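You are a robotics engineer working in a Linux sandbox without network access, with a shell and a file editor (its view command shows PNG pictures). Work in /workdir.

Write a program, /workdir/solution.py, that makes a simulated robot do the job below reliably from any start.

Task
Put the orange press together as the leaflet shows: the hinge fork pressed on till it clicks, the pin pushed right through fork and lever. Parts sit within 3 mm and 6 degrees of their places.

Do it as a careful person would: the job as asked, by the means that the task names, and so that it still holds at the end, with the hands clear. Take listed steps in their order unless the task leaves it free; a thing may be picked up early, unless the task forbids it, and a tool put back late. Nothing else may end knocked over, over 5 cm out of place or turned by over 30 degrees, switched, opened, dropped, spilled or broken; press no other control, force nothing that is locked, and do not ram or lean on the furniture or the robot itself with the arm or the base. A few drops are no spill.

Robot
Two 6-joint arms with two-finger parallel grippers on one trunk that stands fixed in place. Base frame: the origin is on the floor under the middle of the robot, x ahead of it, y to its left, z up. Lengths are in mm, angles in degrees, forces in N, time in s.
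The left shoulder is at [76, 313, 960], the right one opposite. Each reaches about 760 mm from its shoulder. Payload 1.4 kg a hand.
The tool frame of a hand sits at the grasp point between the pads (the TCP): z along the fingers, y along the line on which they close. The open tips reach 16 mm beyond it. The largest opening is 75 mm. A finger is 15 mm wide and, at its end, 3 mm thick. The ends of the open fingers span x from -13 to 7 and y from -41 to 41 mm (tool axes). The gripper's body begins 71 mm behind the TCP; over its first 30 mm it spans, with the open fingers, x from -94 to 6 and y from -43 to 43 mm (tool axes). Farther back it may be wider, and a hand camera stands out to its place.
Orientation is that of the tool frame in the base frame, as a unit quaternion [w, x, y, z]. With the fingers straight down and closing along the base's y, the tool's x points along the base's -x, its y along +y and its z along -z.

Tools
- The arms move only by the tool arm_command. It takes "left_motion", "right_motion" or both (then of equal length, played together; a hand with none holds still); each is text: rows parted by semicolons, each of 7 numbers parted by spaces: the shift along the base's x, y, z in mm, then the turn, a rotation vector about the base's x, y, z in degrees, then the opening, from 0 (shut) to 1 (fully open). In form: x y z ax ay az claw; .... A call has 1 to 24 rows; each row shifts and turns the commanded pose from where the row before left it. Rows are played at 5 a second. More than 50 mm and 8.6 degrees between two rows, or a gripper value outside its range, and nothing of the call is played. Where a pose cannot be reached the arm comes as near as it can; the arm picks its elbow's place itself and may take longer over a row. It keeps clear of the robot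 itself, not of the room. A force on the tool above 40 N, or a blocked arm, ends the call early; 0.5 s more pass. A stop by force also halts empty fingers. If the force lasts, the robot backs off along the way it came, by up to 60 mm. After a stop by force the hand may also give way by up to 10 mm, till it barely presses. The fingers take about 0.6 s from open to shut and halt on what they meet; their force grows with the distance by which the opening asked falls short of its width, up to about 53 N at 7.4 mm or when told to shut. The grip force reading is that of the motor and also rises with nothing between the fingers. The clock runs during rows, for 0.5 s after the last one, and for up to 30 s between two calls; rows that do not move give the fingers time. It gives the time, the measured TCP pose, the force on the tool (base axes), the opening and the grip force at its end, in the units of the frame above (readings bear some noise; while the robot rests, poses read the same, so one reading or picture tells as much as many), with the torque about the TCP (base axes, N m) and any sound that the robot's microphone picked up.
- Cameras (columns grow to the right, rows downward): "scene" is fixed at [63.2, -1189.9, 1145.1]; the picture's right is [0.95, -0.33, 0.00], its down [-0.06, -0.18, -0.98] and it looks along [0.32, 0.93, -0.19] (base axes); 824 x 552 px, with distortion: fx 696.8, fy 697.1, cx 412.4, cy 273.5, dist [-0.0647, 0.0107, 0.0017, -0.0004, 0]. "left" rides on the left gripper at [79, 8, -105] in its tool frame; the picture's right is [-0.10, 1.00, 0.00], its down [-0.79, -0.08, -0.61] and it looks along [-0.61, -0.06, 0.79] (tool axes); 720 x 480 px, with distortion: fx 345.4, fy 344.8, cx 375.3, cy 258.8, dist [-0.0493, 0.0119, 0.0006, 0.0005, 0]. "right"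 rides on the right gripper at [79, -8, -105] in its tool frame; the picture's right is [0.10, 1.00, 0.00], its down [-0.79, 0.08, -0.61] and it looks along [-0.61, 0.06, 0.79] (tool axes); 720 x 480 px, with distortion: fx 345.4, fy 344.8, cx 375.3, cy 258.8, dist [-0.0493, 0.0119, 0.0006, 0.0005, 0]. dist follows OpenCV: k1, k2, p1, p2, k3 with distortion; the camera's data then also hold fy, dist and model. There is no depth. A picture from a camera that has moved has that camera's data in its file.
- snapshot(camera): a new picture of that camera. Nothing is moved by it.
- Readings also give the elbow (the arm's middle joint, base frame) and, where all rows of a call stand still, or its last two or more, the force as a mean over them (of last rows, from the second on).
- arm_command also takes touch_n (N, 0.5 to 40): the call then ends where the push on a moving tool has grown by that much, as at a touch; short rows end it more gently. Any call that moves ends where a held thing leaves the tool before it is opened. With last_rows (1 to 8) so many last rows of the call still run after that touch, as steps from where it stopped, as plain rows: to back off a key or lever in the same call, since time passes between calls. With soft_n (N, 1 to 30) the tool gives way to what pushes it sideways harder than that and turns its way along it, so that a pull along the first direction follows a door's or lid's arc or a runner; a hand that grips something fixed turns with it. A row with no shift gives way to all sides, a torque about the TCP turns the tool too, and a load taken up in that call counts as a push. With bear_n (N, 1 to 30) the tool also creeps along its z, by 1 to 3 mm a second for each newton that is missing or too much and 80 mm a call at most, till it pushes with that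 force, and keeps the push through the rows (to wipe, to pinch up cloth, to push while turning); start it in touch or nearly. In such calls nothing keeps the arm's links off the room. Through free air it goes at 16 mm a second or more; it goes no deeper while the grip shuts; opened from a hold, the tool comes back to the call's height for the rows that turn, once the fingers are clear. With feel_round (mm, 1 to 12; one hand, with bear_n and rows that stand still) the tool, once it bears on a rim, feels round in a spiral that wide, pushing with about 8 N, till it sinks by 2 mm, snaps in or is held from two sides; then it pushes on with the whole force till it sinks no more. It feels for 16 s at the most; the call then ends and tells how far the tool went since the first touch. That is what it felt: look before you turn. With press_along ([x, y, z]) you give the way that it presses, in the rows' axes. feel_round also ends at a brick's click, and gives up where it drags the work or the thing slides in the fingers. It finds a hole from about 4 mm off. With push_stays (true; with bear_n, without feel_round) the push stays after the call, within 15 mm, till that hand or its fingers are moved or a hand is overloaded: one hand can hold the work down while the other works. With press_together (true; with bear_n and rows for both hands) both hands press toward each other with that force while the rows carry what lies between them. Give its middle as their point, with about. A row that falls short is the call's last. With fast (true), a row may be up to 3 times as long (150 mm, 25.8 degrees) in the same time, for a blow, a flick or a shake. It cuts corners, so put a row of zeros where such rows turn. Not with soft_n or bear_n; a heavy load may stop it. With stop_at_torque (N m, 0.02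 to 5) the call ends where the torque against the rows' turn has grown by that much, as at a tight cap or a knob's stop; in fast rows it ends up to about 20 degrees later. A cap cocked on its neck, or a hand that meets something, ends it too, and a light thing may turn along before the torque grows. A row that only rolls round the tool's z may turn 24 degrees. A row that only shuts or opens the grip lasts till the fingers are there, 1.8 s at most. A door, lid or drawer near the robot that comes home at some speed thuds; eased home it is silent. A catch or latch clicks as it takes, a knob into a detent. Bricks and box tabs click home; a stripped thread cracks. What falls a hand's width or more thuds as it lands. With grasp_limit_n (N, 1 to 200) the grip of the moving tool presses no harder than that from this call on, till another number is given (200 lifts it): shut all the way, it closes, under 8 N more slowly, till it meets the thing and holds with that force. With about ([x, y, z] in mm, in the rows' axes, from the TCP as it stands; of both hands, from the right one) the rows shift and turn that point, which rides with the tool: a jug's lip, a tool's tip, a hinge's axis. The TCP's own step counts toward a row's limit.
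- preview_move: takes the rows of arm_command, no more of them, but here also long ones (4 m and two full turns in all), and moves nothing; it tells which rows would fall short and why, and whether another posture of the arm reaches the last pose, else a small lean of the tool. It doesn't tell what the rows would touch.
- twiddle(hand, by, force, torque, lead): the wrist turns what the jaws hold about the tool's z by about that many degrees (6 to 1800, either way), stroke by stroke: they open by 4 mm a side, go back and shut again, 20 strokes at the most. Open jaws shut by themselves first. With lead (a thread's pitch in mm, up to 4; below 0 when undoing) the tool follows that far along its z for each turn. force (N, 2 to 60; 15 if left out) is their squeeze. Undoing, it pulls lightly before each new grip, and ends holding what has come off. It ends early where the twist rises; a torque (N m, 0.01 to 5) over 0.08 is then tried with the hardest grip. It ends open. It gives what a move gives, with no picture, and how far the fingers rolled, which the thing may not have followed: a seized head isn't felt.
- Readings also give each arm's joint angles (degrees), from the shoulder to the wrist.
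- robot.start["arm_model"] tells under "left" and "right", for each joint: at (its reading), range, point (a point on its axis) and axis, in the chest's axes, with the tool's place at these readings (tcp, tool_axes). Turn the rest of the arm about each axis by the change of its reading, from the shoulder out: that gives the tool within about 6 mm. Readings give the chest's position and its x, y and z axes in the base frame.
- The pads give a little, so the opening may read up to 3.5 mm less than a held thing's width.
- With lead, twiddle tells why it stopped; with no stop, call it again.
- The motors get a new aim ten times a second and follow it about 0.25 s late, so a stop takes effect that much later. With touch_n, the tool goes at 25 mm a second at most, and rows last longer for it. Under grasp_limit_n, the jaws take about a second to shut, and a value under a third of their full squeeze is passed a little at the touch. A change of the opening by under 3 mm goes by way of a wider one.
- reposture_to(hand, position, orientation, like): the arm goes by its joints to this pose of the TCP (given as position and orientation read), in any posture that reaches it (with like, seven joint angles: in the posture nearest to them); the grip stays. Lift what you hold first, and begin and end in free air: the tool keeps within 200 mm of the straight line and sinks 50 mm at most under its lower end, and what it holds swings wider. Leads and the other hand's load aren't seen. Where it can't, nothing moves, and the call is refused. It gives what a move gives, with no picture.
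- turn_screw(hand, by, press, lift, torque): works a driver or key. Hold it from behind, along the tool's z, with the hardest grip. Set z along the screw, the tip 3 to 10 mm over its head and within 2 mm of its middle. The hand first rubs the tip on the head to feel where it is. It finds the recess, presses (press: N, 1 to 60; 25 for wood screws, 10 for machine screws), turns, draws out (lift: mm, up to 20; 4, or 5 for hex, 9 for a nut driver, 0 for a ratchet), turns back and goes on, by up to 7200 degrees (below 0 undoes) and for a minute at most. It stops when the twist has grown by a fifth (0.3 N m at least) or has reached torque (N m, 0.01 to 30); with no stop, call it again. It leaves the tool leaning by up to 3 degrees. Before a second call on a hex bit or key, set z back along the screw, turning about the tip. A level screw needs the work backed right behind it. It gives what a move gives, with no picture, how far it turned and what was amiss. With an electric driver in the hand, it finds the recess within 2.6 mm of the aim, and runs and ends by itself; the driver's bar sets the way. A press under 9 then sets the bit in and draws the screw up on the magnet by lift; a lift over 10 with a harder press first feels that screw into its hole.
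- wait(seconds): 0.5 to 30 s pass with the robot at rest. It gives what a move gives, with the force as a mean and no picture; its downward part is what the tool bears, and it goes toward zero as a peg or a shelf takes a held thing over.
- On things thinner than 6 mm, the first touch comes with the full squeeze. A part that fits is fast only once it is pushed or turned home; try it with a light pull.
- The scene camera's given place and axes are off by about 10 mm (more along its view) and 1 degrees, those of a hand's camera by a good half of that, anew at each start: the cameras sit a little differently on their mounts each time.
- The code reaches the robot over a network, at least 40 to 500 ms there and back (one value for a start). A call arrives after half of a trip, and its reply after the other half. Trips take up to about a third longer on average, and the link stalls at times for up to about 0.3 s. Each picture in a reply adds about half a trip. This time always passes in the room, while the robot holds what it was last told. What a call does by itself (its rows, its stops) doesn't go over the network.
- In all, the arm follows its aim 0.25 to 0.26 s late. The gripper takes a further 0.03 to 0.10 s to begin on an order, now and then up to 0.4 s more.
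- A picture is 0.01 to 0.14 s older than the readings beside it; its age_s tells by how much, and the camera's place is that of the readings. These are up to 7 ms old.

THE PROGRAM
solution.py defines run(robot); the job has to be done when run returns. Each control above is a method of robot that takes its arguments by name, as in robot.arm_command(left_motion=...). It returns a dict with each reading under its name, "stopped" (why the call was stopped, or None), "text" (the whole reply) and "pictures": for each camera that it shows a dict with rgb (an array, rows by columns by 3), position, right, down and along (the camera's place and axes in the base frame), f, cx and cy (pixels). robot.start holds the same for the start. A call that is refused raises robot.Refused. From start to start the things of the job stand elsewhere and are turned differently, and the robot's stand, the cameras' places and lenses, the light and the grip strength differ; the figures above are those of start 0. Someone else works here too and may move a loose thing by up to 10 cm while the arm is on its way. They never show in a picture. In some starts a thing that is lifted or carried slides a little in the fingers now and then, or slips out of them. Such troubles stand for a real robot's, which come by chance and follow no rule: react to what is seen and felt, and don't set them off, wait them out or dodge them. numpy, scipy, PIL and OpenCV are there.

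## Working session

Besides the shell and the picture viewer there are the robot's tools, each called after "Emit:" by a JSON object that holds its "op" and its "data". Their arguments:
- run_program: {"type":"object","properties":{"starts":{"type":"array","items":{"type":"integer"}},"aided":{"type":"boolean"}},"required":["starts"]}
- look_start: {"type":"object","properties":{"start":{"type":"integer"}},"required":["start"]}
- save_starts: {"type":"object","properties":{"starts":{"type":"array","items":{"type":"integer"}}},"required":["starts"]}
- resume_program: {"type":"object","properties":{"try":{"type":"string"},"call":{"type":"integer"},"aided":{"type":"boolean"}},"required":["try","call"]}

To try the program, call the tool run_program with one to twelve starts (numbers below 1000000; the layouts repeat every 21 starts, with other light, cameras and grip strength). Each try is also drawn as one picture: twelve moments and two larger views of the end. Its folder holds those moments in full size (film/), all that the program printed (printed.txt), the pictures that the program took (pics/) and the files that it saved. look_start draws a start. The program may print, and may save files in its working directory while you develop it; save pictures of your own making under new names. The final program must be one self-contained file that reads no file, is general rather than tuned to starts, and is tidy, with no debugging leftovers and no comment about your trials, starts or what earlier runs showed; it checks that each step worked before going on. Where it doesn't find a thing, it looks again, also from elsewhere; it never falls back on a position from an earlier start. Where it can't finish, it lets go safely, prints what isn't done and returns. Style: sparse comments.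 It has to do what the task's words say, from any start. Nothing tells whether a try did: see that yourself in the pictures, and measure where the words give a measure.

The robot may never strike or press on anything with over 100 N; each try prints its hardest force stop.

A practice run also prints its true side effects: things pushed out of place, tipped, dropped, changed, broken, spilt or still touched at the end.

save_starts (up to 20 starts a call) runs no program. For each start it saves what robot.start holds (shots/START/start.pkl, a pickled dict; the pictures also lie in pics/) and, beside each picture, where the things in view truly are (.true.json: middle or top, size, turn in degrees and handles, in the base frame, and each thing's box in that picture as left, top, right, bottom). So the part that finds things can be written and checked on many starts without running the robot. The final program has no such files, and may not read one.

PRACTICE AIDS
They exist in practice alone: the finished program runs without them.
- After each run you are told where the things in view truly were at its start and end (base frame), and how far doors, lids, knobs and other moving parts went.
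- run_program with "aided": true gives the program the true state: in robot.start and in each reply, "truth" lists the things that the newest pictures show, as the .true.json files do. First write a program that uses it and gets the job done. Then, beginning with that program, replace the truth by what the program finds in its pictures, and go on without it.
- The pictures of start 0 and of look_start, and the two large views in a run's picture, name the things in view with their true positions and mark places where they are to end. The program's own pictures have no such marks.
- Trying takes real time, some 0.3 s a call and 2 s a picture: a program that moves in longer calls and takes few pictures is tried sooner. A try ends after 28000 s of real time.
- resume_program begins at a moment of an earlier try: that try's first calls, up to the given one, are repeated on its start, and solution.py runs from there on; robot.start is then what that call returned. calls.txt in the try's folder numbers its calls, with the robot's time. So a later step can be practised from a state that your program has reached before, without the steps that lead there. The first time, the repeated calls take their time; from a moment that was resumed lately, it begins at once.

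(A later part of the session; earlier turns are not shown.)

```bash
cd /workdir/dev; wc -l src/*.py; ls /workdir/runs
```

```text
  102 src/a_geo.py
   95 src/b_mesh.py
  202 src/c_kit.py
  316 src/d_vision.py
  252 src/e_arm.py
  186 src/f_plan.py
  105 src/g_find.py
  149 src/h_room.py
  224 src/i_parts.py
  168 src/j_job.py
 1799 total
003_start1
004_start1
005_start1
006_start1
007_start3
008_start0
008_start1
008_start13
008_start14
008_start15
008_start16
008_start19
008_start4
009_start0
009_start14
009_start19
010_start1
011_start1
012_start1
013_start1
014_start1
014_start2
014_start5
014_start7
015_start2
015_start5
015_start7
015_start8
016_start2
016_start5
016_start7
016_start8
```

```bash
cd /workdir/dev; cat src/a_geo.py src/b_mesh.py src/c_kit.py
```

```text
"""Assembles the orange press: sleeve, ring bracket, funnel, strainer, fork, lever, pin."""
from functools import cached_property, lru_cache

import cv2
import numpy as np
from scipy.optimize import least_squares
from scipy.spatial import cKDTree
from scipy.spatial.transform import Rotation

X, Y, Z = np.eye(3)
norm = np.linalg.norm


# ---------------------------------------------------------------- geometry

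def rotv(v):
    return cv2.Rodrigues(np.array(v, float))[0]


def logr(R):
    return Rotation.from_matrix(R).as_rotvec()


def rot(axis, degrees):
    return rotv(axis * np.radians(degrees))


def pose(R=np.eye(3), p=(0, 0, 0)):
    T = np.eye(4)
    T[:3, :3], T[:3, 3] = R, p
    return T


def rigid(M):
    """The rotation nearest to M."""
    U, _, Vt = np.linalg.svd(M)
    return U @ Vt


def shift(*p):
    return pose(p=p[0] if len(p) == 1 else p)


def shifted(T, d):
    return shift(d) @ T


def inv(T):
    return pose(T[:3, :3].T, -T[:3, :3].T @ T[:3, 3])


def apply(T, points):
    return np.asarray(points, float) @ T[:3, :3].T + T[:3, 3]


def nudge(T, d):
    """T shifted by d[:3] and turned about its own origin by d[3:], in outer axes."""
    return pose(rotv(d[3:]) @ T[:3, :3], T[:3, 3] + d[:3])


def gap(A, B):
    """The nudge that takes A to B."""
    return np.r_[B[:3, 3] - A[:3, 3], logr(B[:3, :3] @ A[:3, :3].T)]


def apart(A, B):
    d = gap(A, B)
    return norm(d[:3]), np.degrees(norm(d[3:]))


def unit(v):
    return v / np.maximum(norm(v, axis=-1, keepdims=True), 1e-9)


def cross(a, b):
    return a[..., [1, 2, 0]] * b[..., [2, 0, 1]] - a[..., [2, 0, 1]] * b[..., [1, 2, 0]]


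def dot(a, b):
    return (a * b).sum(-1)


def turned(v, axis, angle):
    c, s = np.cos(angle)[..., None], np.sin(angle)[..., None]
    return v * c + cross(axis, v) * s + axis * dot(axis, v)[..., None] * (1 - c)


def angle_about(axis, u, v):
    return np.arctan2(dot(axis, cross(u, v)), dot(u, v) - dot(axis, u) * dot(axis, v))


def heading(T):
    return np.degrees(np.arctan2(T[1, 0] - T[0, 1], T[0, 0] + T[1, 1]))


def skew(v):
    return np.array([[0, -v[2], v[1]], [v[2], 0, -v[0]], [-v[1], v[0], 0]])


def aim(yaw, tilt=0, roll=0):
    """Fingers down, leaning by tilt toward the heading yaw, then rolled."""
    return rot(Z, yaw) @ rot(Y, -tilt) @ np.diag([-1., 1., -1.]) @ rot(Z, roll)


# ---------------------------------------------------------------- meshes

OTHER, ORANGE, BLACK, GOLD, GREY, STEEL = range(6)
PAINTED = (ORANGE, BLACK, GOLD, GREY)


def loft(rings, colour, bevel=0., hollow=False):
    """A closed surface through rings of points: capped, or joined end to end if hollow."""
    rings = np.array(rings, float)
    k, n = rings.shape[:2]
    i, j = [g.ravel() for g in np.mgrid[:k - 1 + hollow, :n]]
    a, b, c, d = i * n + j, i * n + (j + 1) % n, (i + 1) % k * n + (j + 1) % n, (i + 1) % k * n + j
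    faces = [np.c_[a, b, c], np.c_[a, c, d]]
    if not hollow:
        j = np.arange(1, n - 1)
        faces += [np.c_[0 * j, j + 1, j], np.c_[0 * j, j, j + 1] + (k - 1) * n]
    V, F = rings.reshape(-1, 3), np.vstack(faces)
    return V, F if np.linalg.det(V[F]).sum() > 0 else F[:, ::-1], colour, bevel


def level(outline, z):
    return np.c_[outline, np.full(len(outline), z)]


def circle(r, n=40, x=0., y=0.):
    a = np.arange(n) * 2 * np.pi / n
    return np.c_[x + r * np.cos(a), y + r * np.sin(a)]


def rect(x0, x1, y0, y1):
    return np.array([[x0, y0], [x1, y0], [x1, y1], [x0, y1]], float)


def square(side):
    return rect(-side / 2, side / 2, -side / 2, side / 2)


def rounded(corners, radii, n=6):
    out = []
    for a, b, c, r in zip(np.roll(corners, 1, 0), corners, np.roll(corners, -1, 0), radii):
        u, v = unit(b - a), unit(c - b)
        m, k = np.array([u[1], -u[0]]), np.array([v[1], -v[0]])
        t = np.arctan2(m[1], m[0]) + np.linspace(0, np.arccos(u @ v), n)
        out.append(b - r * (m + k) / (1 + m @ k) + r * np.c_[np.cos(t), np.sin(t)])
    return np.vstack(out)


def prism(outline, z0, z1, colour, bevel=0., hole=None):
    rings = [level(outline, z0), level(outline, z1)]
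    if hole is not None:
        rings += [level(hole, z1), level(hole, z0)]
    return loft(rings, colour, bevel, hole is not None)


def lathe(profile, colour, n=40, x=0., bevel=0., hollow=False):
    return loft([level(circle(r, n, x), z) for r, z in profile], colour, bevel, hollow)


def moved(piece, T):
    return (apply(T, piece[0]), piece[1][:, ::int(np.sign(np.linalg.det(T)))], *piece[2:])


class Shape:
    def __init__(self, *pieces):
        first = np.cumsum([0] + [len(p[0]) for p in pieces])
        self.V = np.vstack([p[0] for p in pieces])
        self.F = np.vstack([p[1] + o for p, o in zip(pieces, first)])
        self.colour, bevel = [np.concatenate([np.full(len(p[1]), p[k]) for p in pieces]) for k in (2, 3)]
        a, b, c = self.V[self.F].transpose(1, 0, 2)
        self.area = norm(cross(b - a, c - a), axis=1) / 2
        self.N = unit(cross(b - a, c - a))
        self.level = dot(self.N, a)
        ends = np.stack([self.F, np.roll(self.F, -1, 1)], -1).reshape(-1, 2)
        pairs = np.argsort(ends.min(1) * len(self.V) + ends.max(1), kind='stable').reshape(-1, 2)
        bend = dot(self.N[pairs[:, 0] // 3], self.N[pairs[:, 1] // 3])
        pairs, bend = pairs[bend < .9999], bend[bend < .9999]
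        self.E, self.sides = ends[pairs[:, 0]], pairs // 3
        self.along = unit(self.V[self.E[:, 1]] - self.V[self.E[:, 0]])
        self.convex = dot(cross(*self.N[self.sides].transpose(1, 0, 2)), self.along) > 0
        self.crease = bend < .75
        self.bevel = bevel[self.sides[:, 0]] * (self.crease & self.convex)
        self.middle = (self.V.min(0) + self.V.max(0)) / 2
        self.radius = norm(self.V - self.middle, axis=1).max()

    @lru_cache(maxsize=None)
    def cloud(self, step):
        """Surface points about step apart."""
        rng = np.random.default_rng(0)
        n = int(8 * self.area.sum() / step ** 2)
        tri = self.V[self.F[rng.choice(len(self.F), n, p=self.area / self.area.sum())]]
        P = np.vstack([self.V, (tri * rng.dirichlet([1, 1, 1], n)[..., None]).sum(1)])
        P = P[np.argsort(-norm(P - self.middle, axis=1))]
        return P[np.unique(np.floor(P / step), axis=0, return_index=True)[1]]


# ---------------------------------------------------------------- the kit and the hand
# Every part's frame has the axes of the finished press: x from ring to column, z up.

ALONG_Y = pose(np.array([[1., 0, 0], [0, 0, -1], [0, 1, 0]]))
RING_X = -79.2
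EYE_Z = 42.9
HOLE_Z = 40.4
FORK_Z = 126.2


def base_shape():
    plate = rounded(np.array([[-155., -65], [30, -50], [30, 50], [-155, 65]]), (29.5, 20, 20, 29.5))
    column = [level(square(side), z) for side, z in ((18, 15), (18, 143.2), (15.5, 145))]
    return Shape(prism(plate, 3.2, 15, ORANGE, 2.2), loft(column, STEEL, .3))


@lru_cache(maxsize=None)
def leaflet_shape():
    return Shape(moved(prism(rect(-210, 210, 0, 2), 0, 306, GREY), pose(rot(X, -30))))


def sleeve_shape():
    return Shape(prism(rounded(square(26.2), [3] * 4, 4), 0, 74, BLACK, .3, rounded(square(19.3), [.2] * 4, 4)))


def ring_shape():
    return Shape(prism(square(29.9), 0, 33.8, ORANGE, .7, square(18.4)),
                 prism(circle(47.5, 48, RING_X), 0, 9.6, ORANGE, .1, circle(39.5, 48, RING_X)),
                 prism(rect(RING_X + 41.5, -14, -10.9, 10.9), 0, 9.6, ORANGE))


def funnel_shape():
    profile = [(9, 0), (9, 4), (38, 22), (38, 34.6), (46.8, 34.6), (46.8, 62), (44, 62), (44, 37.8), (36, 37.8),
               (36, 23), (6.5, 5), (6.5, 0)]
    return Shape(lathe(profile, STEEL, 48, hollow=True))


def strainer_shape():
    cone = [(19.9, 19), (18.8, 28), (15, 37), (7, 45.5), (.5, 50)]
    return Shape(prism(circle(43, 48), 0, 19, STEEL, .3), lathe(cone, STEEL, 20))


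def fork_shape():
    a = np.radians(np.arange(0, 181, 15))
    cheek = np.r_[np.c_[14.8 * np.cos(a), HOLE_Z + 14.8 * np.sin(a)], [[-14.8, 24], [0, 24], [14.8, 24]]]
    hole = np.roll(circle(4, 16, 0, HOLE_Z), 2, 0)
    return Shape(prism(square(29.4), 0, 24.6, ORANGE, 1), prism(rect(16.6, 20.8, -14.8, 14.8), 12.6, 43.7, ORANGE, 1),
                 *[moved(prism(cheek, y, y + 6.25, ORANGE, .3, hole), ALONG_Y) for y in (8.75, -15)])


BAR = shift(0, 0, EYE_Z) @ pose(rot(Y, 3.2))


def lever_shape():
    dome = [(35.4, 0), (34.5, 13), (29, 26), (24.3, 36.2), (13.3, 44.6), (13.3, 47)]
    return Shape(moved(prism(circle(16.2, 24, 0, EYE_Z), -8, 8, ORANGE, .3, circle(4.1, 24, 0, EYE_Z)), ALONG_Y),
                 moved(prism(rect(-129.5, -8, -8, 8), -1.8, 13.6, ORANGE, .3), BAR),
                 moved(prism(circle(11.6, 24, -4.4), -195.5, -128.5, BLACK, 2.4), BAR @ pose(rot(Y, 90))),
                 lathe(dome, ORANGE, 32, -79))


def pin_shape():
    lay = pose(rot(X, -90))
    return Shape(moved(prism(circle(10.4, 6), -22, 0, GOLD, .3), lay),
                 moved(lathe([(4, 0), (4, 35), (3, 36)], STEEL, 20), lay))


def blade(z, outer):
    z, outer = [16, -10.7, -25] + z, [3, 7.6, 13.5] + outer
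    back, inner = [-5.5, -28.5, -42.4, -75, -92], [0, .6, 2, 3.2, 6.4]
    return loft([level(rect(b, 7.1, i, o), h) for h, b, i, o in zip(z, back, inner, outer)], BLACK, .5)


@lru_cache(maxsize=None)
def hand_shape(side, width):
    """The fingers at an opening, in the tool frame. The two hands mirror each other."""
    mirror, out = np.diag([1., -1, 1, 1]), shift(0, width / 2, 0)
    pieces = [moved(blade([-49, -63.3], [23.5, 23.6]), out), moved(blade([-53.2, -61.4], [25.3, 25.2]), mirror @ out),
              moved(prism(rect(-35, 6.2, -35.1, 24.3), -69.3, -62.3, BLACK, .5), out),
              prism(rect(-94, 3, -43, 43), -100, -72, OTHER), prism(rect(-40, -10, -43, 43), -72, -66, OTHER),
              lathe([(30, -190), (30, -100)], OTHER, 10, -44)]
    return Shape(*[moved(p, mirror) if side == 'right' else p for p in pieces])


@lru_cache(maxsize=None)
def hand_spheres(side, width):
    skin = hand_shape(side, width).cloud(7)
    skin = skin[skin[:, 2] > -70]
    skin = skin[(skin[:, 2] > -15) | (np.arange(len(skin)) % 3 == 0)]
    y = 8 if side == 'left' else -8
    balls = [(x, y, -87, 21) for x in (-78, -44, -10) for y in (-28, 0, 28)]
    balls += [(-44, 0, z, 40) for z in (-112, -135, -160)] + [(x, y, -112, 12) for x in (10, 30, 50)] + [(85, y, -112, 26)]
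    balls = np.array(balls, float)
    return np.r_[skin, balls[:, :3]], np.r_[np.zeros(len(skin)), balls[:, 3]]


class Grasp:
    """The tool frame T in a part's frame. Only a firm grasp may put the part in its seat."""

    def __init__(self, T, width, spare, cost, firm):
        self.T, self.width, self.open, self.cost, self.firm = T, width, min(width + spare, 75), cost, firm


def pinches(point, closing, width, past, most=180, step=10, toward=-Z, floor=None, spare=24, cost=0., firm=True):
    """Grasps that close on a point, at leans of up to most. The tips go past it by so much, or down to a floor."""
    grasps = []
    for lean in np.radians(np.arange(-most, min(most + 1, 180), step)):
        approach = turned(toward, closing, lean)
        if floor is not None:
            past = (point[2] - floor - 6.3 * abs(np.sin(lean))) / np.cos(lean)
        for c in (closing, -closing):
            R = np.c_[cross(c, approach), c, approach]
            grasps.append(Grasp(pose(R, point - R @ [1, 0, 16 - past]), width, spare, cost, firm))
    return grasps


def copies(grasps, poses):
    return [Grasp(T @ g.T, g.width, g.open - g.width, g.cost, g.firm) for T in poses for g in grasps]


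def spins(axis, step, span=360):
    return [pose(rot(axis, a)) for a in range(0, span, step)]


def resting(shape, up):
    """The pose of a shape on a plane at height 0, with its direction up pointing up."""
    up = unit(np.array(up, float))
    R = rotv(unit(cross(up, Z) + 1e-6 * X) * np.arccos(up[2]))
    return pose(R, (0, 0, -(shape.V @ up).min()))


class Part:
    """A part comes to its seat along way, over the length travel, mouth first. It looks the same in the poses alike.
    blob is the colour, size and place of the patch by which it is spotted; ups are the ways it lies if it falls."""

    def __init__(self, shape, seat, travel, blob, grasps, ups, alike=(np.eye(4),), way=-Z, mouth=(0, 0, 0)):
        self.shape, self.seat, self.travel, self.way = shape, shift(seat), travel, way
        self.colour, self.size, self.anchor = blob[0], blob[1], np.array(blob[2], float)
        self.holds, self.alike, self.round, self.mouth = grasps, alike, len(alike) > 12, np.array(mouth, float)
        self.rests = [resting(shape, up) for up in [Z, *ups]]

    @cached_property
    def grasps(self):
        tree = cKDTree(self.shape.cloud(3))
        spheres = [hand_spheres('left', round(g.open)) for g in self.holds]
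        return [g for g, (centres, radii) in zip(self.holds, spheres)
                if (tree.query(apply(g.T, centres - 4 * Z), distance_upper_bound=45)[0] - radii).min() > 2.5]

    def turns(self, rest):
        """How many headings look the same when it lies as rest."""
        return sum((rest @ S)[2, :3] @ rest[2, :3] > .999 for S in self.alike)

    def twin(self, T, like):
        """The change of the part's frame that brings the pose T nearest to like and leaves its looks."""
        M = inv(T) @ like
        if self.round:
            return pose(rot(Z, heading(M)))
        return min(self.alike, key=lambda S: apart(S, M)[1])


BASE = Part(base_shape(), (0, 0, 0), 0, (ORANGE, 130, (-62, 0, 15)), [], [])
BASE.rests = [np.eye(4)]


def make_kit():
    at = lambda *p: np.array(p, float)
    ends = [np.eye(4), pose(rot(X, 180), 74 * Z)]
    tube = pinches(at(0, 0, 64), Y, 26.5, 9, 120, cost=.4) + pinches(at(0, 0, 52), Y, 26.5, 9, 80)
    collar = pinches(at(0, 0, 18), Y, 30, 11) + pinches(at(0, 0, 26), X, 30, 9, 60, spare=20, cost=.5)
    band = (pinches(at(-43.5, 0, 4.8), X, 8, 2.5, step=30, cost=2, firm=False)
            + pinches(at(-43.5, 0, 4.8), Z, 9.6, 8, 60, 30, X, cost=3, firm=False))
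    band = copies(band, [pose(rot(Z, a), RING_X * X) for a in range(-120, 121, 30)])
    rim = pinches(at(45.4, 0, 54), X, 3, 10, 70, spare=22)
    spout = pinches(at(0, 0, 2), X, 18, 2, 60, 30, Z, cost=3, firm=False)
    cone = pinches(at(0, 0, 27), X, 38, 0, 50, floor=20, spare=18)
    edge = pinches(at(33, 0, 9.5), Z, 19, 6, 60, 30, -X, spare=20, cost=2, firm=False)
    cheeks = (pinches(at(0, 0, 29), Y, 30, 12) + pinches(at(0, 0, 15), Y, 30, 10, cost=.8)
              + pinches(at(3, 0, 21), X, 35.5, 10, cost=.8))
    bar = [g for x in (-60, -85, -110) for g in pinches(at(x, 0, 6), Y, 16, 8, 60, cost=abs(x + 85) / 50)]
    handle = copies(pinches(at(-142, 0, 0), Y, 23, 9, 45, 15, cost=2), spins(X, 15))
    head = pinches(at(0, -13.5, 0), X, 20.5, 0, 50, floor=-8.5)
    flats = pinches(at(0, -11, 0), Z, 18, 8, 180, 20, X, cost=2)
    return {
        'sleeve': Part(sleeve_shape(), (0, 0, 15.5), 129.5, (BLACK, 30, (0, 0, 40)),
                       copies(copies(tube, spins(Z, 90, 180)), ends), [X], [S @ E for E in ends for S in spins(Z, 90)]),
        'ring': Part(ring_shape(), (0, 0, 89.4), 55.6, (ORANGE, 32, (0, 0, 20)), collar + band,
                     [(.21, 0, -.98), (-.36, .93, 0), (-.36, -.93, 0)]),
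        'funnel': Part(funnel_shape(), (RING_X, 0, 64.4), 35, (GREY, 85, (0, 0, 50)),
                       copies(rim, spins(Z, 20)) + copies(spout, spins(Z, 30, 180)), [(.6, 0, .8), X, -Z], spins(Z, 20),
                       mouth=(0, 0, 22)),
        'strainer': Part(strainer_shape(), (RING_X, 0, 101.9), 25, (GREY, 85, (0, 0, 20)),
                         copies(cone, spins(Z, 20, 180)) + copies(edge, spins(Z, 20)), [(.59, 0, -.81), X], spins(Z, 20)),
        'fork': Part(fork_shape(), (0, 0, FORK_Z), 145 - FORK_Z, (ORANGE, 34, (0, 0, 25)), cheeks,
                     [Y, -Y, X, -X, (-.58, 0, -.81), (-.9, 0, .43)]),
        'lever': Part(lever_shape(), (0, 0, FORK_Z + HOLE_Z - EYE_Z), 32, (ORANGE, 65, (-79, 0, 25)),
                      copies(bar, [BAR]) + copies(handle, [BAR @ shift(0, 0, 4.4)]),
                      [(-.02, .85, -.53), (-.02, -.85, -.53), (-.06, 0, -1)], mouth=(0, 0, EYE_Z - 12)),
        'pin': Part(pin_shape(), (0, -15, FORK_Z + HOLE_Z), 36, (GOLD, 22, (0, -11, 0)),
                    copies(head, spins(Y, 60)) + copies(flats, spins(Y, 60, 180)), [Y], spins(Y, 60), Y, (0, 36, 0)),
    }
```

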